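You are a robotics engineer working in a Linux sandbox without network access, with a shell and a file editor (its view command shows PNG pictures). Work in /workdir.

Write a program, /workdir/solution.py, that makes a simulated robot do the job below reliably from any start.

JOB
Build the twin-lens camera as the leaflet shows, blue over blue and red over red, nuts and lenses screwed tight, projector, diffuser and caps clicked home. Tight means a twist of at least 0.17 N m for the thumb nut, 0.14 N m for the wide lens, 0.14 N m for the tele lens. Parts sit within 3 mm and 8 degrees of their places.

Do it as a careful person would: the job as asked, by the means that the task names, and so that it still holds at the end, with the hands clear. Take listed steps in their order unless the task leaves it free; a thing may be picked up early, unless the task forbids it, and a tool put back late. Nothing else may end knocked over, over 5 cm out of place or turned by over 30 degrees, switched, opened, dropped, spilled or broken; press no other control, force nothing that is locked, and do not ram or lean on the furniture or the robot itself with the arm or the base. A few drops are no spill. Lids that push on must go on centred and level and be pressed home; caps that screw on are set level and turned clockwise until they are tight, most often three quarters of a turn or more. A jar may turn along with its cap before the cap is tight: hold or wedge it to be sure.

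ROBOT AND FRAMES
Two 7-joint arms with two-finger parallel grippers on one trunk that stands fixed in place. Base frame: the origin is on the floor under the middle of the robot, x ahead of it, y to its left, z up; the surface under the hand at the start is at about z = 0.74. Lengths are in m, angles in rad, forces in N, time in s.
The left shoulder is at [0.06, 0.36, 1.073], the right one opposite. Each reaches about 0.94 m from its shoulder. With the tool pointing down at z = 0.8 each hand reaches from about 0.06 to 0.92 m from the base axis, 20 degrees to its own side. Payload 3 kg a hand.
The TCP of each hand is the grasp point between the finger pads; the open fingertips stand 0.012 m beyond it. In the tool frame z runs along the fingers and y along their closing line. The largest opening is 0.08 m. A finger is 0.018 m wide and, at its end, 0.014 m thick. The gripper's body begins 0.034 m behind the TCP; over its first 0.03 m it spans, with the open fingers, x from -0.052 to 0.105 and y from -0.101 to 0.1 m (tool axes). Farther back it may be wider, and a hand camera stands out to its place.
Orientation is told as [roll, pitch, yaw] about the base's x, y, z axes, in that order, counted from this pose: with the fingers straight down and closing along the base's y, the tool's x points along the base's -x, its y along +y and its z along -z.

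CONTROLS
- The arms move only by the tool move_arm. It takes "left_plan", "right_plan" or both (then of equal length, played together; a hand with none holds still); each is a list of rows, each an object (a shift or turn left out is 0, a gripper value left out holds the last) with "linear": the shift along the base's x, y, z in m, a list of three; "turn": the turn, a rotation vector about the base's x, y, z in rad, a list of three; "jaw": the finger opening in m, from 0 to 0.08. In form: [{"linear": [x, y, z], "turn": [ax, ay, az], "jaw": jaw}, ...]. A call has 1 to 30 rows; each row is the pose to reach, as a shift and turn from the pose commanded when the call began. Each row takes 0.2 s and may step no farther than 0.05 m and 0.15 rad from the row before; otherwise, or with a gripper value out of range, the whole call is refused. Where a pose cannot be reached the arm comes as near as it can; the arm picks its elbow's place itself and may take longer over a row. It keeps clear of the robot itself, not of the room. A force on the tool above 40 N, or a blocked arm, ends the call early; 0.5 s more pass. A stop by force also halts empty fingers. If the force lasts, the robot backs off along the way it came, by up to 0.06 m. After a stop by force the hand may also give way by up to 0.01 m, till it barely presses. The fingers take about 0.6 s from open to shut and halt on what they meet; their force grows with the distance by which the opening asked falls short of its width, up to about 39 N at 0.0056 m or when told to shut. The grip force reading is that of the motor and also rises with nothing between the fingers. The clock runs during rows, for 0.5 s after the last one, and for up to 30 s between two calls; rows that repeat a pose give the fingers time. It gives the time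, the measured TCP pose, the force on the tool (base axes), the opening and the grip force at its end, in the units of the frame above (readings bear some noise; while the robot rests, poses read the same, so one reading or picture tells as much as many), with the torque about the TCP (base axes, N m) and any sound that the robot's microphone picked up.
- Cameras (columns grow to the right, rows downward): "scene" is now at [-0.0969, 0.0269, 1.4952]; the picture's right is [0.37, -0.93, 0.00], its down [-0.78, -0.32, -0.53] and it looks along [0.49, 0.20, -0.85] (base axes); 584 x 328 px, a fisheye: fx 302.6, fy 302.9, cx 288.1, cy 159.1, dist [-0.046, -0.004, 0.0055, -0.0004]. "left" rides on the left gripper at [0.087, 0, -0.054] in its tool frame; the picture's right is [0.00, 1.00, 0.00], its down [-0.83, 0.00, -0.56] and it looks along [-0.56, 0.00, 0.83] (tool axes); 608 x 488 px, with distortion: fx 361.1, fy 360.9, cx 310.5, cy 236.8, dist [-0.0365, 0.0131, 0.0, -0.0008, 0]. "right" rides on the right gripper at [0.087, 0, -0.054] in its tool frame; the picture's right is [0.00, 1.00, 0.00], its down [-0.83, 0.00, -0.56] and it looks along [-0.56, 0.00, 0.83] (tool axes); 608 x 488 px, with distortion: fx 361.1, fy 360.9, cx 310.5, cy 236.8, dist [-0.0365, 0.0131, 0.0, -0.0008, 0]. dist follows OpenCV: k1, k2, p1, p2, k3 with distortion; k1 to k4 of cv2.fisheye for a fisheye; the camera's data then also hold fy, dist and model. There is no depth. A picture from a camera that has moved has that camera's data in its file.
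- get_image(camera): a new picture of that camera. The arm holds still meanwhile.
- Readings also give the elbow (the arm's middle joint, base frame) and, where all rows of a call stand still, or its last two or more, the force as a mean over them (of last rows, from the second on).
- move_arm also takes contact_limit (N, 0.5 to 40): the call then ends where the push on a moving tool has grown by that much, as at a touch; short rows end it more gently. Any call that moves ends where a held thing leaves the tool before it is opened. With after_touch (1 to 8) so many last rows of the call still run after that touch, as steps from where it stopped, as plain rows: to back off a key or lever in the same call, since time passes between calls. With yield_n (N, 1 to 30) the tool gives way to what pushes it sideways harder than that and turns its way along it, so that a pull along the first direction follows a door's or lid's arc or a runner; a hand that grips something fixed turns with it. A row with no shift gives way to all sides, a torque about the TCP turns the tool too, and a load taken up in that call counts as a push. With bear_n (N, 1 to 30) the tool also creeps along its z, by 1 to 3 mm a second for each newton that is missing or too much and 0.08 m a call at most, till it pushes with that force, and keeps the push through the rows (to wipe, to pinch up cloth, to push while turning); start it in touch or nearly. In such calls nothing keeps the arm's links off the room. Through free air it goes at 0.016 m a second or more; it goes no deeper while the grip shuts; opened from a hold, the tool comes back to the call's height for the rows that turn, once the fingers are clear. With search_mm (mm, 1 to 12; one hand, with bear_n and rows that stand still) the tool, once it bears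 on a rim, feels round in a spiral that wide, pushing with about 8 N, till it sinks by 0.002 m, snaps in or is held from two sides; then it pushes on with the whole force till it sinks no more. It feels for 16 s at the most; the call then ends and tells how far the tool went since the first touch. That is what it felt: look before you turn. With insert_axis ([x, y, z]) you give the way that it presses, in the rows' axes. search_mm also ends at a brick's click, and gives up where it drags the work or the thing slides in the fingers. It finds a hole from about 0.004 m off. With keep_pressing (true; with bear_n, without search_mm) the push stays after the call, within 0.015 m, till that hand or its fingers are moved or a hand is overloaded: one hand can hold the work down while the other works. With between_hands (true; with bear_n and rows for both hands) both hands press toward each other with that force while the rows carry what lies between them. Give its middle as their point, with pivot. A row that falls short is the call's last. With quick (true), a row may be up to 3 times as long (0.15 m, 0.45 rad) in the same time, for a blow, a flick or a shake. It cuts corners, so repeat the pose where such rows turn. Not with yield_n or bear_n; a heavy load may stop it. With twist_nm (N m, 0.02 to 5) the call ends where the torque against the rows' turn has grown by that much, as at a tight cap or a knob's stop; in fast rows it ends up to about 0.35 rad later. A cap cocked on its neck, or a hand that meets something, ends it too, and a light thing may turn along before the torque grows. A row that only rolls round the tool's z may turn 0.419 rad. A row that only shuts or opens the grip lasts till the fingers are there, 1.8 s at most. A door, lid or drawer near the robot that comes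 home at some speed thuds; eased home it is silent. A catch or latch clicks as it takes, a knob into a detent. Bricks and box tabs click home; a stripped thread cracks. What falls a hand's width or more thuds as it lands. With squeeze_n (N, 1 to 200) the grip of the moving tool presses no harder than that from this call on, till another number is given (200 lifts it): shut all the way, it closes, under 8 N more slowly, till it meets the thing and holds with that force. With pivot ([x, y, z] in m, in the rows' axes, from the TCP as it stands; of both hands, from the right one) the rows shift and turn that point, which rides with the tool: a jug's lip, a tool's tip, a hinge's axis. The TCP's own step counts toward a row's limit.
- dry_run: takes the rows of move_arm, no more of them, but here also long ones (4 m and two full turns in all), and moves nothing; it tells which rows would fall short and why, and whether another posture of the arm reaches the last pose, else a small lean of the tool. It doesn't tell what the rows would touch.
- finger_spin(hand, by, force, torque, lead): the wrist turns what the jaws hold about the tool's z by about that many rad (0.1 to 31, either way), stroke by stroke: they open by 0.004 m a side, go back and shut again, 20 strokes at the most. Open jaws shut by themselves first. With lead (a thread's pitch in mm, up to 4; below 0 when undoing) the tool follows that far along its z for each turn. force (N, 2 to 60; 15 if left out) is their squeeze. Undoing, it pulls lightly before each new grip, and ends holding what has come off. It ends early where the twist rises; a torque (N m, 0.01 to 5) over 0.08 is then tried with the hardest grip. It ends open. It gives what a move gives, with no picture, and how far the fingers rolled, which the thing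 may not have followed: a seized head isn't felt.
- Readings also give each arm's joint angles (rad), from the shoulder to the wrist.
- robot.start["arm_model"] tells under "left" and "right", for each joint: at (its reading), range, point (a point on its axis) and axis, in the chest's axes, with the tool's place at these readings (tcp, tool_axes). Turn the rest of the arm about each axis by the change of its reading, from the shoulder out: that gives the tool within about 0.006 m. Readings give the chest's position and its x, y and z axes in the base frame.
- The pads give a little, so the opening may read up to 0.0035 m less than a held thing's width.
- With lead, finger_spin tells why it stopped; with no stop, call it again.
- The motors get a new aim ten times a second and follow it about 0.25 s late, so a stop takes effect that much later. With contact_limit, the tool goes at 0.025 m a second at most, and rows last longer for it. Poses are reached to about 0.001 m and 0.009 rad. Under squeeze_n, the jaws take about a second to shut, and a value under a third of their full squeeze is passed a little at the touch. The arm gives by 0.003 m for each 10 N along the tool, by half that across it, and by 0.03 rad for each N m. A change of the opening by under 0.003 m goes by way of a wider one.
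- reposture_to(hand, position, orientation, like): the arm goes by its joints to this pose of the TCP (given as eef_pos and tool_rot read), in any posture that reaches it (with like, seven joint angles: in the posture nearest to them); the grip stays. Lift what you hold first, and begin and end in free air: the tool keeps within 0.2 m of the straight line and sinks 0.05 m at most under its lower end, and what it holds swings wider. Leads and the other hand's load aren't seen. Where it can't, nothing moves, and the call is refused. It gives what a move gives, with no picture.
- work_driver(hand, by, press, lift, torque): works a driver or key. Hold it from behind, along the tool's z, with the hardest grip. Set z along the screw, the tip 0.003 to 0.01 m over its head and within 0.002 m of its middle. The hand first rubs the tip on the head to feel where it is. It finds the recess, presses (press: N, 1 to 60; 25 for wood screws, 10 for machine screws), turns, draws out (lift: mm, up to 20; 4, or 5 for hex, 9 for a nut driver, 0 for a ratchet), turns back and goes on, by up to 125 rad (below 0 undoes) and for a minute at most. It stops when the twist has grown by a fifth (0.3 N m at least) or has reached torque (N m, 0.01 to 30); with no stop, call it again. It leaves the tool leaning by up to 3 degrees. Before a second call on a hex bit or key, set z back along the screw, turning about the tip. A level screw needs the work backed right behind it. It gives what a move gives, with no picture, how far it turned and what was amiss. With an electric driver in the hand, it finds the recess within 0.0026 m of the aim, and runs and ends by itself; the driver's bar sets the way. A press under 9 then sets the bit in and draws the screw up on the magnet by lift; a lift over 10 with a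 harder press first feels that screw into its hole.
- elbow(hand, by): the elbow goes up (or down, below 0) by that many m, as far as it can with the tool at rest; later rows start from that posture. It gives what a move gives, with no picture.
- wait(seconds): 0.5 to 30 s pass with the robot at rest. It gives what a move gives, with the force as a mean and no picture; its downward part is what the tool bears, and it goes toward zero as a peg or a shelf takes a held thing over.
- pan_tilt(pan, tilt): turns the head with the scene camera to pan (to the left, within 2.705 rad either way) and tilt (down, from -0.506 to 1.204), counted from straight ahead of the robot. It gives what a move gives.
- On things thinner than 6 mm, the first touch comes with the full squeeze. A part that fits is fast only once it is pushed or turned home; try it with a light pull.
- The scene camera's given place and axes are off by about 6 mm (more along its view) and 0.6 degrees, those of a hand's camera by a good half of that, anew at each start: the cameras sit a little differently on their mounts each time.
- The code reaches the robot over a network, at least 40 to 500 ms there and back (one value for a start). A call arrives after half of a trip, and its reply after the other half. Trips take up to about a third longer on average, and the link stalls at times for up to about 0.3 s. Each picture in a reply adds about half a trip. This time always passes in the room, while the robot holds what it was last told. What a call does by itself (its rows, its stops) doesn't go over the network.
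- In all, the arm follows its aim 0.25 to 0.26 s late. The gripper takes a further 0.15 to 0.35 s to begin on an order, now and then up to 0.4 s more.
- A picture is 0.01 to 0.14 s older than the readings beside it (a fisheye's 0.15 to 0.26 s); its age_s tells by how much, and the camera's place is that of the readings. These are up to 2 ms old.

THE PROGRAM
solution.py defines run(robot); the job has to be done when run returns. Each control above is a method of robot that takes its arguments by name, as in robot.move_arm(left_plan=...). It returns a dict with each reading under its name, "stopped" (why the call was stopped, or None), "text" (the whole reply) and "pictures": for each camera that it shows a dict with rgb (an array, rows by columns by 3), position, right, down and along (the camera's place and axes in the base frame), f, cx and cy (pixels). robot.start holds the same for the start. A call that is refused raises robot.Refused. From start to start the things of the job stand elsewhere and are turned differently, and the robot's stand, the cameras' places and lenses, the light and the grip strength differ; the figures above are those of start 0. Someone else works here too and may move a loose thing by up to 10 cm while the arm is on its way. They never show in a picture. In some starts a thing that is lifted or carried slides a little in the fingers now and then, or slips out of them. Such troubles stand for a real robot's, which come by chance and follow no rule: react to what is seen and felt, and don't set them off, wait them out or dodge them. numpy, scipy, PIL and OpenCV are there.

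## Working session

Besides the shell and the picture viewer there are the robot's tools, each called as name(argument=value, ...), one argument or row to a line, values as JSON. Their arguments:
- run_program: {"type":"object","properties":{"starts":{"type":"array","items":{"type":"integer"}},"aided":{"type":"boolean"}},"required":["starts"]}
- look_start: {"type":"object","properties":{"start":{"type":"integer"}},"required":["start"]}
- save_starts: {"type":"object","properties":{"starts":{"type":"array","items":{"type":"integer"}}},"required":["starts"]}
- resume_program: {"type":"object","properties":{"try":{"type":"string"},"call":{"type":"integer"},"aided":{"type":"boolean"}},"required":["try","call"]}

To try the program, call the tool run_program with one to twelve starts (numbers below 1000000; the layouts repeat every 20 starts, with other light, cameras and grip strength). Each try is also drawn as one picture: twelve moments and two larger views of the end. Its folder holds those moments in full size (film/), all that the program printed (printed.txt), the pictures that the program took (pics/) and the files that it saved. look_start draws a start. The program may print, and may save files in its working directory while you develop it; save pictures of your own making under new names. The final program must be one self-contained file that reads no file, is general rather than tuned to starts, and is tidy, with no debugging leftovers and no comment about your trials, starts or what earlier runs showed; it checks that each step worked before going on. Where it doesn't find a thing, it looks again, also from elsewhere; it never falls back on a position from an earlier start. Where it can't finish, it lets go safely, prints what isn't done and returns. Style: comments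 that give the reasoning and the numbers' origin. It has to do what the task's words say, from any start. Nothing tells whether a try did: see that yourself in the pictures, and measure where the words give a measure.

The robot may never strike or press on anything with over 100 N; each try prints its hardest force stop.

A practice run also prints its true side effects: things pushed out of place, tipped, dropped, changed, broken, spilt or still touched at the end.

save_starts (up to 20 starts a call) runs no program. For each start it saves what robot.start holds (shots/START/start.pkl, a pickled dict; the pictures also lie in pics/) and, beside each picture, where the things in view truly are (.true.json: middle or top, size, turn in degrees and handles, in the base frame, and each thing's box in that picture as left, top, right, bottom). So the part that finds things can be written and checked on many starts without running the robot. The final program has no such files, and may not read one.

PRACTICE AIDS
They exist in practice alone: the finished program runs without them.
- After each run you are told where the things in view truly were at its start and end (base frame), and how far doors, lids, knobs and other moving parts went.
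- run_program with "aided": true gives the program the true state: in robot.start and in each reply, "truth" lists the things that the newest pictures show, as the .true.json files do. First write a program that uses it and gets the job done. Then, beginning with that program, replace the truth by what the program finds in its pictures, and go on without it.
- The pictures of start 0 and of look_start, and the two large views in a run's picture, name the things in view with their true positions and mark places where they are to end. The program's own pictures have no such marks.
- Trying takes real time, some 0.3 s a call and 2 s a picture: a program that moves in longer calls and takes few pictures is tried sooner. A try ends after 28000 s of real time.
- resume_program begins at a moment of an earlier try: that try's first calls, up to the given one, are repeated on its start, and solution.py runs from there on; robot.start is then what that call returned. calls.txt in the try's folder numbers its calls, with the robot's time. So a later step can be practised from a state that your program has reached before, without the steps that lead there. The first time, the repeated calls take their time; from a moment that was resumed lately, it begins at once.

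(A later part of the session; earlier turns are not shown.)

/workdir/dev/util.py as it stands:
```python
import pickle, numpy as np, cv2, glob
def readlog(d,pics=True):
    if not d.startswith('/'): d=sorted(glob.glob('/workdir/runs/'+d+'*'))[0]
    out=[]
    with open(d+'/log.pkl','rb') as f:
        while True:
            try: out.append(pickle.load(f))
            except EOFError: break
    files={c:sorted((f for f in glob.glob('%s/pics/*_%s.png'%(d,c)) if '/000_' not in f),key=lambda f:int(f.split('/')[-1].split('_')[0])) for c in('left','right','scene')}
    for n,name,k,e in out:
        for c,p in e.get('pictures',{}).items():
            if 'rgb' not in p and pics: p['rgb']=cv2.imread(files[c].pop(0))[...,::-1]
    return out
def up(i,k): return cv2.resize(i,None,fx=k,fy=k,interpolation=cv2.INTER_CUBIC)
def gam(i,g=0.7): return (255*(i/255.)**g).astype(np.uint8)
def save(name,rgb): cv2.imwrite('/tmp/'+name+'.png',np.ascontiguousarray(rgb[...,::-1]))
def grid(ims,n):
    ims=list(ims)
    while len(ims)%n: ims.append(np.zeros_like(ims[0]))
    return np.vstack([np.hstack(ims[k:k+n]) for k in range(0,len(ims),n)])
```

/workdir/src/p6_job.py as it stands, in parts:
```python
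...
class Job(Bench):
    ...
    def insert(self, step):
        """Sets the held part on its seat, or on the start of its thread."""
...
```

```bash
cd /workdir && for s in 101 102; do echo =========$s;  grep -v -e unwind -e stock -e 'seek blue' -e ' wrong' -e '  host' -e '  work' -e '  pick' -e '  aim' -e 'it sank' runs/019_start$s/printed.txt | cut -c1-190 | grep -v 'stroke.*True' | head -112; done
```

```text
=========101
[77 100s] calibrate left base [  0.5 -41.2 -92.6  -3.6   5.1  -3.2] [570.1  47.4 739.9] 0.8033812341504649
[103 134s] calibrate right base [  1.7 -41.  -83.1  -0.7  -0.2  -2.3] [570.1  47.3 740. ] 0.8094988650253186
 [ 795.3  283.9  740. ]]
[103 134s] == board -50
[111 164s] seek board [(0.89, array([491.4, 277.1, 740. ]))]
[126 180s]   held [-1.  -0.1 15.3] 0.0256 0.97 T[-0.4  0.4  0. ]yaw-0
[132 186s]   grip [-0.   0.   0.1] [ 0.   0.4 -0.2] 0.74 0.88 T[-0.5  0.8  0.1]yaw1 T[-0.6  0.9  0.2]yaw1
[133 188s]   touch 0.0  T[-0.5  0.2  0. ]yaw1
[137 192s]   confirm board [-0.5 -0.   0. ] 0.0079 0.71 0.89 T[-0.4 -0.2  0. ]yaw0 T[-0.9 -0.2  0. ]yaw1
[137 192s] == board 50
[155 211s]   held [-0.4 -0.2 15.8] 0.0257 0.9 T[0.2 0.1 0. ]yaw0
[162 221s]   grip [-0.3  0.   0.3] [ 0.   0.5 -0.4] 0.74 0.89 T[-0.2 -0.1  0.1]yaw-0 T[-0.2  0.2  0.4]yaw-0
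[167 227s]   touch 4.9  T[0.3 0.3 0.1]yaw-0
[168 234s]   search -0.4  T[0.1 0.4 0.4]yaw-1
[172 237s]   confirm board [0.6 0.7 0. ] -0.001 0.73 0.89 T[ 0.1 -0.2  0. ]yaw-0 T[0.7 0.4 0. ]yaw-0
[172 237s] == filter -50
[186 251s]   held [-0.6  0.2 20.2] 0.0185 0.98 T[-0.4  0.5  0. ]
[192 258s]   grip [ 0.6  0.  -0.3] [ 0. -0. -0.] 0.69 0.98 T[-0.3 -0.3  0.3] T[-0.1 -0.9 -0. ]
[197 264s]   touch 0.4  T[-0.   0.5 -0.1]
[201 268s]   confirm filter [ 0.3 -0.1  0. ] 0.0 0.64 0.98 T[0.6 0.6 0.3] T[0.9 0.5 0.3]
[201 268s] == filter 50
[218 284s]   held [ 0.5  0.  19.5] 0.0189 0.99 T[0.  0.4 0. ]
[224 291s]   grip [ 0.6  0.  -0.4] [0.  0.3 0. ] 0.69 0.98 T[0.3 0.7 0. ] T[ 0.3  0.1 -0.4]
[229 297s]   touch 3.4  T[-0.1  0.6 -0.1]
[230 304s]   search -0.4  T[ 0.1 -0.1  0.7]tilt1
[234 307s]   confirm filter [-0.1 -0.6  0. ] 0.0 0.62 0.94 T[-0.1 -0.7  0.3] T[-0.2 -1.3  0.3]
[234 307s] == baffle -50
[247 321s]   held [-0.2  0.3 24.2] 0.0327 1.0 T[-0.1 -0.3  0.5]
[253 329s]   grip [ 0.1 -0.   0. ] [-0.   0.4 -0. ] 0.98 1.0 T[ 0.2  0.4 -0.1] T[ 0.2  0.4 -0.1]
[258 336s]   touch -0.1  T[ 0.3 -0.3 -0.4]
[262 340s]   confirm baffle [0.4 0.6 0. ] 0.0 0.68 0.98 T[ 0.1 -0.4 -0.5] T[ 0.4  0.3 -0.5]
[262 340s] == baffle 50
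[280 357s]   held [ 0.   0.  23.7] 0.0325 0.99 T[-0.4 -0.4  0.5]
[285 363s]   grip [-0.1 -0.   0.1] [ 0.   0.2 -0. ] 0.93 1.0 T[0.1 0.2 0.1] T[0.1 0.4 0.2]
[287 368s]   touch 0.1  T[ 0.1 -0.6 -0.6]
[291 372s]   confirm baffle [-0.3  0.8  0. ] 0.0 0.71 0.98 T[ 0.5 -0.6 -0.5] T[ 0.2  0.2 -0.5]
[291 372s] == projector 0
[306 387s]   held [-0.5  0.  25.1] 0.021 0.98 T[-0.4  0.7  0.5]
[312 393s]   grip [ 0.8 -0.  -0.6] [ 0.  -0.1  0. ] 0.71 0.92 T[-0.5  0.4 -0.1] T[-0.4 -0.4 -0.7]
[317 399s]   touch -0.3 heard: snap T[-0.1  0.2  0.5]
[321 403s]   confirm projector [0.  0.1 0. ] 0.0 0.85 1.0 T[ 0.  -0.1  0.2] T[ 0.  -0.1  0.2]
[321 403s] == spacer -98
[336 418s]   held [ 0.2 -0.  27.3] 0.0154 0.87 T[ 0.2 -0.4 -0. ]
[341 426s]   grip [-0.2  0.   0.4] [0.  0.6 0. ] 0.8 0.79 T[-0.5  0.2 -0.3] T[-0.6  0.5  0.1]
[346 432s]   touch 35.3  T[-0.7  0.2 -0.3]
[347 447s]   search -2.7  T[ 0.2 -0.4  2.7]
[351 450s]   confirm spacer [ 0.2 -0.3  0. ] 0.0 0.49 0.96 T[ 0.5 -1.  -0. ] T[ 0.7 -1.3 -0. ]
[351 450s] == spacer 98
[368 470s]   held [ 0.3  0.2 27.4] 0.0153 0.89 T[-0.2  0.1 -0. ]
[369 471s]   set down right spacer [ 0.7 -0.   0.8 -0.   0.   2.2]
[390 498s]   held [-0.3 -0.  27.3] 0.0154 0.86 T[-0.4  0.3 -0. ]
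[396 506s]   grip [-0.4 -0.   0.4] [-0.   0.7 -0. ] 0.87 0.38 T[ 0.3  0.  -0. ] T[0.5 0.6 0.4]
[398 510s]   touch 34.3  T[ 0.5  0.4 -0.3]
[399 529s]   search -2.8  T[-0.1 -0.1  2.8]
[403 533s]   confirm spacer [-0.6  0.4  0. ] 0.0 0.62 0.56 T[-0.1 -0.3 -0. ] T[-0.7  0.  -0. ]
[403 533s] == plate 0
[410 542s] seek plate [(0.95, array([695.7, 357.7, 754. ])), (0.75, array([696.6, 356.6, 740. ]))]
[422 555s]   held [-0.   0.1  7.5] 0.0478 0.89 T[ 0.4 -0.2  0. ]yaw0
[432 567s]   grip [-0. -0. -0.] [ 0.  0. -0.] 0.63 0.94 T[ 0.1  0.3 -0.4]yaw0 T[ 0.1  0.3 -0.4]yaw0
[437 573s]   touch 9.8  T[ 0.5 -0.   0.2]tilt4yaw1
[438 578s]   search -0.6  T[-0.3  0.   0.6]yaw-0
[445 585s]   confirm plate [-0.7 -0.9  0. ] -0.0031 0.86 0.99 T[-0.2 -0.2  0. ]yaw-0 T[-0.9 -1.1  0. ]yaw-1
[445 585s] == nut -98
[459 599s]   held [-0.8  0.1 18.5] 0.0233 0.98 T[ 0.3  0.6 -0. ]
[466 610s]   grip [ 0.8  0.  -0.5] [0.  0.4 0. ] 0.92 0.99 T[-0.1 -0.6  0.5] T[ 0.2  0.1 -0. ]
[469 614s]   touch -0.6  T[-0.1  0.   0.9]
[513 697s]   stroke 38.0 False 0.05 [-0.2 -0.1 -5.8]
[552 731s]   tighten -0.013 [0.12, 0.11, 0.15, 0.14, 0.16, 0.22, 0.17, 0.27, 0.12, 0.15, 0.05, 0.05, 0.03, 0.09, 0.04, 0.02, 0.19, 0.18, 0.19, 0.13, 0.08, 0.16, 0.09, 0.09, 0.05, 0.05, 0.01,
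[554 733s]   stroke 40.0 False -0.01 [ 0.6  0.5 -5.5]
[594 768s]   tighten -0.01 [0.1, 0.05, 0.1, 0.07, 0.01, 0.06, 0.11, 0.16, 0.2, 0.14, 0.15, 0.16, -0.01, 0.06, 0.03, -0.02, -0.05, 0.2, 0.24, 0.16, 0.2, 0.15, 0.05, 0.06, 0.04, -0.08, -0.04, 
[596 770s]   stroke 42.0 False 0.06 [-0.8  1.5 -6.5]
[635 805s]   tighten 0.013 [0.13, 0.12, 0.03, 0.04, -0.0, 0.03, -0.04, 0.11, 0.19, 0.16, 0.16, 0.15, 0.16, 0.06, 0.07, 0.08, 0.02, -0.02, 0.15, 0.09, 0.23, 0.13, 0.09, 0.12, 0.06, 0.1, 0.04,
[637 807s]   stroke 43.5 False 0.15 [ 0.2  0.5 -5.7]
[676 839s]   tighten 0.007 [0.17, 0.16, 0.07, 0.15, 0.03, 0.03, -0.05, -0.02, 0.18, 0.2, 0.11, 0.07, 0.17, 0.08, 0.07, 0.09, 0.02, 0.02, -0.08, 0.17, 0.21, 0.19, 0.09, 0.13, 0.06, 0.04, 0.03
[678 841s]   stroke 45.1 False 0.05 [ 0.1  0.4 -5.4]
[717 874s]   tighten 0.007 [0.17, 0.17, 0.13, 0.11, 0.12, 0.09, 0.05, 0.01, 0.06, 0.2, 0.2, 0.15, 0.2, 0.1, 0.19, 0.11, 0.09, 0.04, -0.02, 0.14, 0.15, 0.18, 0.17, 0.15, 0.13, 0.08, -0.02, 0.
[719 875s]   stroke 46.6 False 0.13 [ 0.9  0.2 -5.5]
[759 910s]   tighten 0.003 [0.26, 0.14, 0.23, 0.11, 0.08, 0.09, 0.04, 0.03, 0.01, 0.16, 0.25, 0.17, 0.06, 0.06, 0.09, 0.06, 0.1, 0.07, -0.0, -0.01, 0.17, 0.18, 0.17, 0.23, 0.12, 0.09, 0.1, 0
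[761 912s]   stroke 48.2 False 0.06 [-1.1  0.4 -5. ]
[799 944s]   tighten 0.0 [0.13, 0.18, 0.2, 0.11, 0.14, 0.11, -0.01, 0.03, 0.02, 0.12, 0.21, 0.21, 0.2, 0.16, 0.12, 0.07, 0.09, 0.09, 0.07, 0.0, 0.11, 0.17, 0.23, 0.16, 0.09, 0.16, 0.15, 0.07
[801 946s]   stroke 49.9 False 0.17 [ 0.7  0.3 -6.1]
[841 980s]   tighten -0.007 [0.18, 0.25, 0.16, 0.18, 0.17, 0.14, 0.07, 0.08, 0.03, -0.01, 0.22, 0.17, 0.26, 0.2, 0.13, 0.14, 0.13, 0.08, 0.06, 0.02, 0.05, 0.16, 0.17, 0.22, 0.17, 0.19, 0.18,
[843 982s]   stroke 51.6 False 0.16 [ 0.6 -0.2 -6.1]
[883 1015s]   tighten -0.01 [0.16, 0.18, 0.21, 0.18, 0.11, 0.11, 0.1, 0.08, 0.09, 0.08, 0.1, 0.17, 0.25, 0.13, 0.12, 0.12, 0.09, 0.11, 0.08, 0.06, -0.09, 0.06, 0.2, 0.22, 0.26, 0.17, 0.09, 0
[885 1017s]   stroke 53.3 False 0.0 [ 0.1 -0.2 -5.1]
[922 1048s]   tighten -0.017 [0.16, 0.22, 0.24, 0.18, 0.15, 0.06, 0.12, 0.11, 0.09, 0.03, 0.08, 0.1, 0.3, 0.2, 0.16, 0.11, 0.19, 0.11, 0.08, 0.03, -0.03, 0.08, 0.21, 0.18, 0.22, 0.18, 0.17, 
[924 1050s]   stroke 55.0 False 0.02 [-1.  -0.3 -5.7]
[964 1084s]   tighten 0.007 [0.06, 0.18, 0.2, 0.18, 0.17, 0.1, 0.13, 0.01, 0.09, 0.06, 0.0, 0.15, 0.22, 0.21, 0.08, 0.14, 0.11, 0.07, 0.05, 0.12, 0.06, 0.09, 0.11, 0.17, 0.11, 0.15, 0.11, 0.
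[966 1086s]   stroke 56.8 False 0.03 [ 0.5 -0.1 -5.2]
[1004 1118s]   tighten 0.017 [-0.05, 0.11, 0.18, 0.14, 0.2, 0.16, 0.13, 0.05, 0.07, 0.02, 0.0, -0.08, 0.12, 0.22, 0.19, 0.01, 0.07, 0.13, 0.1, -0.01, -0.01, -0.02, 0.09, 0.21, 0.11, 0.15, 0.
nut: the nut did not get tight
[1020 1136s]   held [-0.1 -0.  17.2] 0.0231 0.68 T[ 0.2 -0.1 -0. ]
[1025 1144s]   grip [ 0.4  0.  -0.4] [-0.   0.1  0. ] 0.92 0.98 T[-0.7  0.5 -0.1] T[-0.4  0.2 -0.5]
[1030 1150s]   touch 5.0  T[-1.   0.6  3.3]
[1031 1167s]   search 5.0  T[-1.5  0.6  3.3]
[1036 1172s]   grip [ 0.7 -0.  -2.9] [ 0.  -0.3 -0. ] 0.91 0.99 T[-0.4  0.7  3.2]tilt1 T[0.1 0.2 0.3]tilt1
[1036 1172s]   grip changed
[1041 1177s]   touch 7.7  T[-0.6  0.1  0.6]
[1042 1194s]   search 7.8  T[-0.6  0.3  0.5]
[1047 1198s]   grip [ 0.6  0.  -0.3] [-0.   0.4  0. ] 0.88 0.99 T[-0.3  0.1  0.3]tilt1 T[ 0.  -0.2  0. ]tilt1
[1052 1204s]   touch 7.8  T[0.  0.5 0.5]
[1053 1221s]   search 7.9  T[-0.6  0.3  0.4]
nut: the nut did not go in
[1055 1224s]   set down left nut [ 0.6  0.2  0.8  0.   0.  -1. ]
[1077 1245s]   held [-1.   0.2 17.8] 0.0234 1.0 T[-0.6  0.3 -0. ]
[1084 1256s]   grip [ 0.4  0.  -0.3] [ 0.  -0.2 -0. ] 0.9 0.98 T[-0.6 -0.3  0.5] T[-0.4  0.1  0.2]
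[1089 1261s]   touch 4.4  T[ 0.2 -0.4  3.9]
[1090 1278s]   search 4.6  T[ 0.1 -0.6  3.7]
[1096 1283s]   grip [ 0.6  0.  -3.7] [ 0.  -0.1 -0. ] 0.94 0.99 T[ 0.1 -0.8  4.2] T[ 0.3 -0.3  0.5]
[1096 1283s]   grip changed
[1101 1288s]   touch 8.1  T[ 0.3 -0.3  0.2]
[1102 1305s]   search 7.9  T[ 0.2 -0.3  0.4]
=========102
[71 123s] calibrate left base [  0.2 -40.3 -89.3  -3.6  -1.5   4. ] [483.9 245.5 739.7] 0.8541176470588235
[97 170s] calibrate right nut [ -1.5 -43.1 -92.   -1.9  -3.2   1.7] [498.   53.4 740.1] 0.8048359240069085
 [728.  432.  739.7]]
[97 170s] == board -50
[114 214s]   held [ 0.3 -0.2 16. ] 0.0256 0.94 T[-0.1  0.5  0.3]yaw0
[120 224s]   grip [ 0.1  0.  -0. ] [ 0.   0.2 -0.7] 0.75 0.88 T[0.2 0.6 0.2]yaw0 T[0.2 0.5 0.2]yaw-0
[125 232s]   touch -0.1  T[ 0.1 -0.   0.4]yaw0
[129 237s]   confirm board [-0.3  0.3  0. ] -0.0027 0.76 0.9 T[ 0.3 -0.5  0.3]yaw0 T[-0.  -0.2  0.3]yaw0
[129 237s] == board 50
[143 262s]   held [-2.4  0.2 17.6] 0.0254 0.92 T[ 0.2 -0.5  0.3]yaw-0
[144 264s]   set down right board [0.3 0.2 0.8 0.  0.1 2.2]
[169 308s]   held [-0.5 -0.2 16.2] 0.0258 0.93 T[0.9 0.1 0.3]yaw0
[176 319s]   grip [ 0.3 -0.   2.4] [ 0.   0.8 -0. ] 0.78 0.9 T[-0.2  0.4 -2.1]yaw0 T[-0.2  0.2  0.4]yaw-0
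[176 319s]   grip changed
[181 328s]   touch 0.3  T[-0.5 -0.2  0.1]yaw0
[185 332s]   confirm board [-0.6 -0.5  0. ] -0.0011 0.76 0.9 T[-0.2 -0.2  0.3]yaw0 T[-0.8 -0.8  0.3]yaw0
[185 332s] == filter -50
[199 353s]   held [-0.1  0.  19.2] 0.0187 0.99 T[ 0.3 -0.7  0.3]
[205 361s]   grip [ 0.4  0.  -0.4] [ 0.   0.1 -0. ] 0.69 0.99 T[0.1 0.  0. ] T[ 0.3 -0.3 -0.3]
[207 366s]   touch 0.3  T[0.1 0.  0.3]
[211 370s]   confirm filter [ 1.3 -0.5  0. ] 0.0 0.73 0.97 T[-0.   0.2  0.6] T[ 1.3 -0.3  0.6]
[211 370s] == filter 50
[226 393s]   held [-0.   0.  19.3] 0.019 0.99 T[ 0.1 -0.3  0.3]
[232 403s]   grip [ 0.8 -0.   2.4] [0.  0.3 0. ] 0.79 0.98 T[-0.5  0.  -2.6] T[-0.2 -0.7 -0.2]
[232 403s]   grip changed
[234 407s]   touch 4.4  T[ 0.6 -0.   0.2]
[235 415s]   search -1.0  T[0.  0.1 1.6]
[239 420s]   confirm filter [1.4 1.2 0. ] 0.0 0.8 0.96 T[-0.1  0.4  0.6] T[1.4 1.7 0.6]
[239 420s] == baffle -50
[254 443s]   held [ 0.4  0.  24.7] 0.0327 1.0 T[0.6 0.1 0.8]
[260 452s]   grip [ 0.3  0.  -0.2] [-0.  -0.1  0. ] 0.98 0.99 T[ 0.1 -0.1  0.9] T[ 0.2 -0.4  0.7]
[265 462s]   touch -0.2  T[-0.3 -0.1  0. ]
[269 467s]   confirm baffle [-0.3  0.   0. ] 0.0 0.71 0.98 T[-0.  -0.8 -0.2] T[-0.3 -0.7 -0.2]
[269 467s] == baffle 50
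[285 492s]   held [-0.4 -0.  23.1] 0.0329 1.0 T[0.2 0.3 0.8]
[291 502s]   grip [ 0.3 -0.  -0.3] [ 0.  0. -0.] 0.86 1.0 T[-0.1 -0.5  0.6] T[-0.1 -0.9  0.3]
[296 512s]   touch -0.2  T[-0.5 -0.6  0. ]
[300 517s]   confirm baffle [-0.3  0.1  0. ] 0.0 0.74 0.98 T[ 0.5 -0.1 -0.2] T[ 0.2 -0.  -0.2]
[300 517s] == projector 0
[316 541s]   held [-0.2 -0.1 24.8] 0.0211 0.98 T[-0.4  0.  -0.2]
[322 550s]   grip [ 0.8  0.  -0.5] [-0.   0.2 -0. ] 0.71 0.94 T[ 0.4 -0.3  0. ] T[ 0.5 -1.1 -0.5]
[323 554s]   touch -0.2 heard: snap T[ 0.  -0.2  0.7]
[327 559s]   confirm projector [0. 0. 0.] 0.0 0.88 1.0 T[ 0.1 -0.7  0.5] T[ 0.2 -0.7  0.5]
[327 559s] == spacer -98
[343 583s]   held [-0.6  0.1 28. ] 0.0155 0.84 T[-0.4 -0.4  0.3]tilt1
[349 593s]   grip [0.  0.  0.2] [-0.   0.5  0. ] 0.81 0.79 T[ 0.2 -0.   0.2]tilt1 T[0.2 0.1 0.4]tilt1
[351 598s]   touch 34.6  T[0.4 0.3 0.7]
[352 620s]   search -3.2  T[-0.1  0.6  3.5]
[356 625s]   confirm spacer [-0.  -1.1  0. ] 0.0 0.53 0.97 T[0.3 0.6 0.3] T[ 0.3 -0.5  0.3]
[356 625s] == spacer 98
[374 654s]   held [-1.2  0.1 27. ] 0.0148 0.91 T[-0.3 -1.   0.3]
[375 657s]   set down right spacer [ 0.4 -0.2  0.8  0.  -0.   1.2]
[394 689s]   held [ 1.9  0.1 27.2] 0.0149 0.87 T[-0.1 -1.1  0.3]
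[400 698s]   grip [-0.9 -0.   1.2] [0.  1.1 0. ] 0.87 0.68 T[ 0.  -1.4 -1.5]tilt1 T[-0.2 -0.3 -0.2]tilt1
[405 706s]   touch 44.6  T[-0.2 -1.  -1.3]tilt1
[406 716s]   search 1.0  T[ 0.6 -1.2 -0.7]
[410 720s]   confirm spacer [ 0.5 -0.4  0. ] 0.0 0.65 0.96 T[0.4 0.3 0.3] T[ 0.9 -0.   0.3]
[410 720s] == plate 0
[418 735s] seek plate [(0.96, array([613.7, 527.1, 753.7])), (0.74, array([616.9, 521.5, 739.7]))]
[430 754s]   held [-0.5  0.   7.5] 0.0481 0.82 T[-0.4  0.   0.3]yaw1
[440 770s]   grip [ 0.5  0.  -0.6] [-0.  -0.1 -0. ] 0.68 0.89 T[-0.1  0.1  0.3]yaw-0 T[-0.2 -0.4 -0.2]yaw-0
[443 776s]   touch -0.5  T[0.3 0.1 0.8]yaw-0
[447 781s]   confirm plate [0.8 0.2 0. ] 0.0011 0.83 0.98 T[ 0.2 -0.1  0.3]yaw-0 T[1.  0.  0.3]yaw-0
[447 781s] == nut -98
[465 809s]   held [-0.3  0.1 18.7] 0.0229 1.0 T[-0.7  0.5  0.3]
[471 821s]   grip [ 1.1 -0.   1.5] [-0.   0.2  0. ] 0.92 0.98 T[-0.3 -0.2 -1.9] T[-0.4  0.8 -0.4]
[471 821s]   grip changed
[472 824s]   touch 0.5  T[0.2 0.7 0.1]
[514 924s]   stroke 37.7 False 0.04 [-0.6  0.  -5.2]
[553 972s]   tighten 0.007 [0.12, 0.11, 0.15, 0.14, 0.15, 0.12, 0.05, 0.0, 0.11, 0.18, 0.22, 0.19, 0.27, 0.24, 0.29, 0.23, 0.19, 0.2, 0.12, 0.05, 0.07, 0.01, 0.11, 0.08, 0.17, 0.24, 0.29, 0.
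[555 975s]   stroke 39.5 False 0.11 [-0.8  0.  -5.8]
[593 1024s]   tighten 0.007 [0.06, 0.02, 0.1, 0.2, 0.26, 0.27, 0.24, 0.16, 0.16, 0.14, 0.12, -0.01, 0.06, 0.1, 0.19, 0.25, 0.23, 0.12, 0.15, 0.16, 0.14, 0.12, 0.09, 0.03, 0.04, 0.11, 0.29, 0
[603 1043s]   stroke 45.2 False 0.08 [-0.1  0.  -5.7]
[628 1075s]   tighten -0.013 [0.08, 0.07, 0.01, 0.1, 0.16, 0.29, 0.28, 0.23, 0.22, 0.24, 0.16, 0.11, 0.11, 0.02, 0.1, 0.18, 0.27, 0.39, 0.27] 
[632 1080s]   confirm nut [ 0.  -0.1  0. ] 0.0 0.96 0.98 T[-0.1  0.2  0.3] T[-0.1  0.1  0.3]
[632 1080s] == nut 98
[651 1110s]   held [-0.6 -0.  17.6] 0.0227 0.95 T[0.5 0.2 0.3]
[658 1125s]   grip [ 1.   0.  -0.7] [ 0.   0.2 -0. ] 0.98 0.99 T[-0.2 -0.9  0.6] T[ 0.2  0.1 -0.1]
[663 1133s]   touch 2.1  T[-0.5 -0.2  0.5]tilt1
[664 1141s]   search -1.8  T[0.3 0.3 2.4]
[708 1240s]   stroke 38.3 False -0.02 [ 0.1 -0.6 -6.2]
[732 1270s]   tighten 0.007 [0.12, 0.14, 0.23, 0.12, 0.11, 0.13, 0.03, -0.02, 0.1, 0.2, 0.14, 0.28, 0.28, 0.26] 
[736 1275s]   confirm nut [-0.   0.1  0. ] 0.0 1.0 1.0 T[-0.2  0.4  0.3] T[-0.2  0.5  0.3]
[736 1275s] == diffuser 0
[753 1303s]   held [-0.1 -0.  20. ] 0.0222 0.95 T[-0.7 -1.8  1.2]tilt1
[758 1313s]   grip [-1.2 -0.   1.4] [ 0.   0.3 -0. ] 0.89 0.92 T[ 1.9 -0.5  1. ]tilt1 T[ 0.7 -0.2  2.4]tilt1
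[763 1321s]   touch 4.0  T[ 1.8 -1.   1.2]tilt1
[764 1323s]   search -0.1 heard: snap T[1.2 0.  1.3]
[768 1328s]   confirm diffuser [-1.3  0.3  0. ] 0.0 1.0 0.96 T[1.2 0.1 1.2] T[-0.1  0.4  1.2]
[768 1328s] == wide -50
[787 1356s]   held [-0.4 -0.1 38.2] 0.0391 0.96 T[ 0.5 -0.2  0.2]
[789 1364s]   STOP stopped in row 21 (left hand): the held thing left the tool; the commanded pose is now the measured one [493.4 172.  858.2  -0.1  -0.2  33.7]
wide: the wide left the fingers
[808 1394s]   held [ 0.3 -0.2 58.2] 0.03 0.96 T[-0.4  0.1  0.2]
[809 1396s]   set down left tele [ 0.3  0.1  0.8  0.   0.  -1.5]
[826 1423s]   held [-0.  -0.1 58.7] 0.0303 0.94 T[-0.2  0.   0.2]
[827 1425s]   set down left tele [ 0.3  0.1  0.8  0.   0.  -1.5]
[843 1450s]   held [ 0.8  0.  58.7] 0.03 0.94 T[-0.6  0.3  0.2]
[844 1452s]   set down left tele [ 0.3  0.1  0.8 -0.  -0.  -1.5]
[862 1481s]   held [ 0.2 -0.1 57.4] 0.03 0.94 T[-0.1  0.6  0.2]
[863 1483s]   set down left tele [ 0.3  0.1  0.8  0.   0.  -1.5]
[881 1511s]   held [ 0.1 -0.1 58.8] 0.0302 0.94 T[-0.   0.9  0.2]tilt1
[882 1514s]   set down left tele [ 0.3  0.1  0.8 -0.  -0.  -1.5]
[900 1542s]   held [ 0.4 -0.3 57.7] 0.0302 0.94 T[-0.4  0.4  0.2]
[901 1544s]   set down left tele [ 0.3  0.1  0.8  0.  -0.  -1.5]
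wide: the wide could not be taken
[924 1585s]   held [-0.2 -0.  58.1] 0.0303 0.78 T[-0.2 -1.5  0.2]
[925 1588s]   set down right tele [0.3 0.1 0.8 0.  0.  1.8]
[943 1616s]   held [ 0.4  0.2 57.2] 0.0305 0.74 T[ 0.8 -1.2  0.2]
[944 1618s]   set down right tele [ 0.3  0.1  0.8  0.  -0.   1.8]
[962 1645s]   held [-0.5  0.3 58. ] 0.0303 0.72 T[ 0.2 -1.3  0.2]
[963 1648s]   set down right tele [ 0.3  0.1  0.8  0.  -0.   1.8]
```

```bash
cd /workdir/dev && cat > tight.py <<'EOF'
import sys; sys.path.insert(0,'/workdir/dev')
from util import *
run,name,lo,hi=sys.argv[1],sys.argv[2],int(sys.argv[3]),int(sys.argv[4]); side=sys.argv[5] if len(sys.argv)>5 else 'left'
L=readlog(run,pics=False); y0=None; out=[]
for n,nm,k,e in L:
    if not lo<=n<=hi or side+'_eef_pos' not in e: continue
    p=np.array(e[side+'_eef_pos']); T=[t for t in e['truth'] if t['name']==name]; B=[t for t in e['truth'] if t['name']=='camera base']
    if not T: continue
    t=min(T,key=lambda t:np.linalg.norm(p-t['centre']))
    b=B[0]['yaw'] if B else np.nan
    out.append('%d %s h%.1f part%d base%.0f rel%.0f Mz%.2f F%s op%.1f g%.0f %s'%(n,nm[:4],np.degrees(e[side+'_tool_rot'][2]),t['yaw'],b,t['yaw']-b,e[side+'_moment'][2],np.round(e[side+'_ft_force']).astype(int).tolist(),e[side+'_opening']*1000,e[side+'_grasp_force'],'STOP' if e['stopped'] else ''))
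print('\n'.join(out))
EOF
python tight.py 019_start101 'thumb nut' 508 580; python tight.py 019_start118 'thumb nut' 556 586
```

```text
508 move h80.6 part-178 base-93 rel-85 Mz0.03 F[1, 0, 0] op32.0 g0 
509 move h81.1 part-178 base-93 rel-85 Mz0.01 F[0, -1, 0] op32.0 g0 
510 move h81.6 part-178 base-93 rel-85 Mz-0.03 F[0, 0, 0] op32.0 g0 
511 move h81.1 part-178 base-93 rel-85 Mz0.00 F[-1, 0, 0] op32.0 g0 
512 move h81.1 part-178 base-93 rel-85 Mz0.00 F[-1, 0, 0] op22.8 g14 
513 move h19.0 part123 base-93 rel216 Mz0.05 F[-1, 2, 1] op22.8 g14 STOP
514 move h18.9 part123 base-93 rel216 Mz-0.05 F[0, 0, 0] op32.1 g0 
515 move h81.8 part123 base-93 rel216 Mz0.01 F[1, -1, 0] op32.1 g0 
516 move h81.2 part123 base-93 rel216 Mz-0.01 F[-1, 0, 1] op32.1 g0 
517 move h81.2 part123 base-93 rel216 Mz0.01 F[0, -1, 0] op32.1 g0 
518 move h81.2 part123 base-93 rel216 Mz0.01 F[-1, 0, -1] op32.1 g0 
519 wait h81.2 part123 base-93 rel216 Mz-0.01 F[-1, -1, 0] op32.1 g0 
520 wait h81.2 part123 base-93 rel216 Mz-0.01 F[0, 0, 0] op32.1 g0 
521 wait h81.2 part123 base-93 rel216 Mz-0.02 F[0, 0, 0] op32.1 g0 
522 move h81.1 part123 base-93 rel216 Mz0.03 F[1, 0, -1] op22.8 g20 
523 move h78.3 part122 base-93 rel215 Mz0.11 F[1, 0, 0] op22.8 g20 
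524 move h75.7 part120 base-93 rel213 Mz0.10 F[-1, 0, 0] op22.8 g21 
525 move h72.8 part118 base-93 rel211 Mz0.14 F[-1, 0, 0] op22.8 g21 
526 move h70.0 part116 base-93 rel209 Mz0.13 F[0, 0, 0] op22.8 g20 
527 move h67.4 part114 base-93 rel207 Mz0.15 F[1, 0, 0] op22.8 g20 
528 move h64.2 part111 base-93 rel204 Mz0.21 F[0, -1, 0] op22.8 g20 
529 move h61.6 part109 base-93 rel202 Mz0.16 F[1, 0, 1] op22.8 g20 
530 move h58.6 part109 base-93 rel202 Mz0.26 F[-1, 0, 0] op22.9 g20 
531 move h55.9 part109 base-93 rel202 Mz0.11 F[0, 0, 0] op23.0 g20 
532 move h52.7 part109 base-93 rel202 Mz0.14 F[0, 0, -1] op23.1 g20 
533 move h49.7 part109 base-93 rel202 Mz0.04 F[1, 1, 0] op23.1 g20 
534 move h46.9 part109 base-93 rel202 Mz0.04 F[2, -1, 0] op23.1 g20 
535 move h43.9 part109 base-93 rel202 Mz0.02 F[1, -3, 1] op23.1 g19 
536 move h41.4 part109 base-93 rel202 Mz0.08 F[0, -1, 0] op23.0 g20 
537 move h38.2 part109 base-93 rel202 Mz0.03 F[0, -1, 0] op22.8 g20 
538 move h35.5 part109 base-93 rel202 Mz0.01 F[-1, 1, 1] op22.7 g20 
539 move h32.8 part108 base-93 rel201 Mz0.18 F[0, 0, 0] op22.7 g20 
540 move h30.2 part108 base-93 rel201 Mz0.17 F[-1, -1, 0] op22.7 g20 
541 move h27.2 part108 base-93 rel201 Mz0.18 F[0, 0, 0] op23.3 g20 
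542 move h24.1 part108 base-93 rel201 Mz0.12 F[0, 0, 0] op23.3 g20 
543 move h21.1 part108 base-93 rel201 Mz0.07 F[0, 0, 0] op23.3 g20 
544 move h18.4 part108 base-93 rel201 Mz0.15 F[0, 0, 0] op23.3 g20 
545 move h15.5 part108 base-93 rel201 Mz0.08 F[0, 0, -1] op23.3 g20 
546 move h12.7 part108 base-93 rel201 Mz0.08 F[0, 1, 1] op23.2 g20 
547 move h9.6 part108 base-93 rel201 Mz0.04 F[0, 0, -1] op23.1 g20 
548 move h6.9 part108 base-93 rel201 Mz0.04 F[0, 0, -1] op23.0 g20 
549 move h3.9 part107 base-93 rel200 Mz0.00 F[1, -1, 0] op22.9 g20 
550 move h1.5 part107 base-93 rel200 Mz0.16 F[0, 1, 2] op22.9 g20 
551 move h-1.6 part107 base-93 rel200 Mz0.18 F[1, 1, 2] op23.0 g20 
552 move h-4.1 part107 base-93 rel200 Mz0.09 F[2, 0, 0] op22.9 g20 
553 move h-4.3 part107 base-93 rel200 Mz0.15 F[3, 0, 0] op22.9 g20 
554 move h-32.2 part107 base-93 rel200 Mz-0.01 F[0, 2, 0] op23.0 g20 STOP
555 move h-32.2 part107 base-93 rel200 Mz-0.02 F[0, 0, 0] op31.7 g0 
556 move h81.2 part107 base-93 rel200 Mz-0.01 F[-1, -1, 0] op31.7 g0 
557 move h81.4 part107 base-93 rel200 Mz-0.02 F[0, 0, 1] op31.7 g0 
558 move h81.3 part107 base-93 rel200 Mz-0.02 F[0, 0, 0] op31.7 g0 
559 move h81.3 part107 base-93 rel200 Mz0.02 F[1, 1, 0] op31.7 g0 
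560 move h81.3 part107 base-93 rel200 Mz-0.01 F[1, 0, 0] op31.7 g0 
561 wait h81.3 part107 base-93 rel200 Mz-0.03 F[0, -1, 0] op31.7 g0 
562 wait h81.3 part107 base-93 rel200 Mz0.00 F[-1, 1, -1] op31.7 g0 
563 wait h81.3 part107 base-93 rel200 Mz0.00 F[0, 0, 0] op31.7 g0 
564 move h81.3 part107 base-93 rel200 Mz0.02 F[1, 0, 0] op23.1 g20 
565 move h78.8 part107 base-93 rel200 Mz0.09 F[-1, 0, 0] op23.2 g20 
566 move h75.6 part107 base-93 rel200 Mz0.04 F[0, 1, 0] op23.2 g20 
567 move h72.9 part107 base-93 rel200 Mz0.09 F[-1, 0, 2] op23.2 g20 
568 move h69.6 part107 base-93 rel200 Mz0.06 F[0, -2, 0] op23.2 g20 
569 move h67.2 part107 base-93 rel200 Mz0.00 F[0, 1, 2] op23.0 g20 
570 move h64.1 part107 base-93 rel200 Mz0.05 F[-1, 0, 0] op22.9 g20 
571 move h61.5 part107 base-93 rel200 Mz0.10 F[-2, 0, 2] op22.9 g20 
572 move h58.9 part107 base-93 rel200 Mz0.15 F[0, -1, 2] op22.9 g20 
573 move h56.0 part106 base-93 rel199 Mz0.19 F[-1, 0, 3] op23.0 g20 
574 move h52.8 part106 base-93 rel199 Mz0.13 F[-4, 0, 4] op23.1 g20 
575 move h50.0 part106 base-93 rel199 Mz0.14 F[-3, 0, 1] op23.3 g20 
576 move h47.2 part106 base-93 rel199 Mz0.15 F[-3, 0, 0] op23.3 g20 
577 move h44.2 part106 base-93 rel199 Mz-0.02 F[0, 2, 0] op23.3 g20 
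578 move h41.1 part106 base-93 rel199 Mz0.05 F[0, 0, -2] op23.4 g20 
579 move h38.4 part106 base-93 rel199 Mz0.02 F[0, 0, -3] op23.3 g20 
580 move h35.5 part106 base-93 rel199 Mz-0.03 F[-1, 0, -2] op23.1 g21 
556 move h-149.6 part-33 base-93 rel60 Mz-0.01 F[1, 0, 0] op23.5 g14 
557 move h-149.6 part-33 base-93 rel60 Mz-0.01 F[1, 1, 0] op31.4 g0 
558 move h-40.3 part-33 base-93 rel60 Mz-0.01 F[1, 0, 0] op31.4 g0 
559 move h-40.6 part-33 base-93 rel60 Mz0.05 F[-1, 0, 1] op31.4 g0 
560 move h-41.0 part-33 base-93 rel60 Mz-0.03 F[0, 0, 0] op23.2 g14 
561 move h-58.0 part-44 base-93 rel49 Mz0.07 F[0, 1, 0] op23.0 g14 STOP
562 move h-58.1 part-44 base-93 rel49 Mz0.07 F[0, 1, 0] op33.2 g0 
563 move h-40.7 part-44 base-93 rel49 Mz0.00 F[0, -1, 0] op32.7 g0 
564 move h-40.7 part-44 base-93 rel49 Mz-0.02 F[0, 1, 0] op31.3 g0 
565 wait h-40.7 part-44 base-93 rel49 Mz0.01 F[0, 0, 0] op31.3 g0 
566 wait h-40.7 part-44 base-93 rel49 Mz-0.05 F[0, 0, 0] op31.3 g0 
567 wait h-40.7 part-44 base-93 rel49 Mz0.01 F[1, 0, 0] op31.3 g0 
568 move h-40.6 part-45 base-93 rel48 Mz0.02 F[-2, -2, 0] op23.0 g42 
569 move h-43.1 part-47 base-93 rel46 Mz0.05 F[-2, -5, 2] op23.0 g42 
570 move h-45.7 part-50 base-94 rel44 Mz0.14 F[-2, -5, 0] op23.0 g42 
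571 move h-48.8 part-53 base-94 rel41 Mz0.19 F[0, -1, -1] op23.0 g42 
572 move h-51.6 part-55 base-94 rel39 Mz0.25 F[0, 0, 0] op23.0 g42 
573 move h-54.6 part-58 base-94 rel36 Mz0.22 F[0, 0, 0] op23.0 g42 
574 move h-57.6 part-61 base-94 rel33 Mz0.16 F[1, 0, -3] op23.0 g42 
575 move h-60.1 part-62 base-94 rel32 Mz0.20 F[0, 0, -2] op23.0 g42 
576 move h-62.9 part-62 base-94 rel32 Mz0.27 F[2, 1, -1] op23.1 g42 
577 move h-66.0 part-63 base-94 rel31 Mz0.18 F[1, 0, -2] op22.8 g42 
578 move h-69.1 part-63 base-94 rel31 Mz0.10 F[2, 0, -3] op22.7 g42 
579 move h-71.6 part-63 base-94 rel31 Mz0.15 F[-2, 1, 0] op22.7 g42 
580 move h-74.6 part-63 base-94 rel31 Mz0.08 F[-1, -1, 1] op22.7 g42 
581 move h-77.3 part-63 base-94 rel31 Mz0.15 F[1, 0, 0] op22.4 g42 
582 move h-79.9 part-64 base-94 rel30 Mz0.27 F[0, -2, 1] op22.4 g42 
583 move h-82.8 part-66 base-94 rel28 Mz0.27 F[-1, -1, 0] op22.4 g42 
584 move h-85.7 part-68 base-94 rel26 Mz0.41 F[2, -1, -1] op22.4 g43 
585 move h-86.2 part-68 base-94 rel26 Mz-0.01 F[0, 0, 0] op31.4 g0 
586 move h-86.2 part-68 base-94 rel26 Mz0.00 F[0, 0, 0] op31.4 g0 
```

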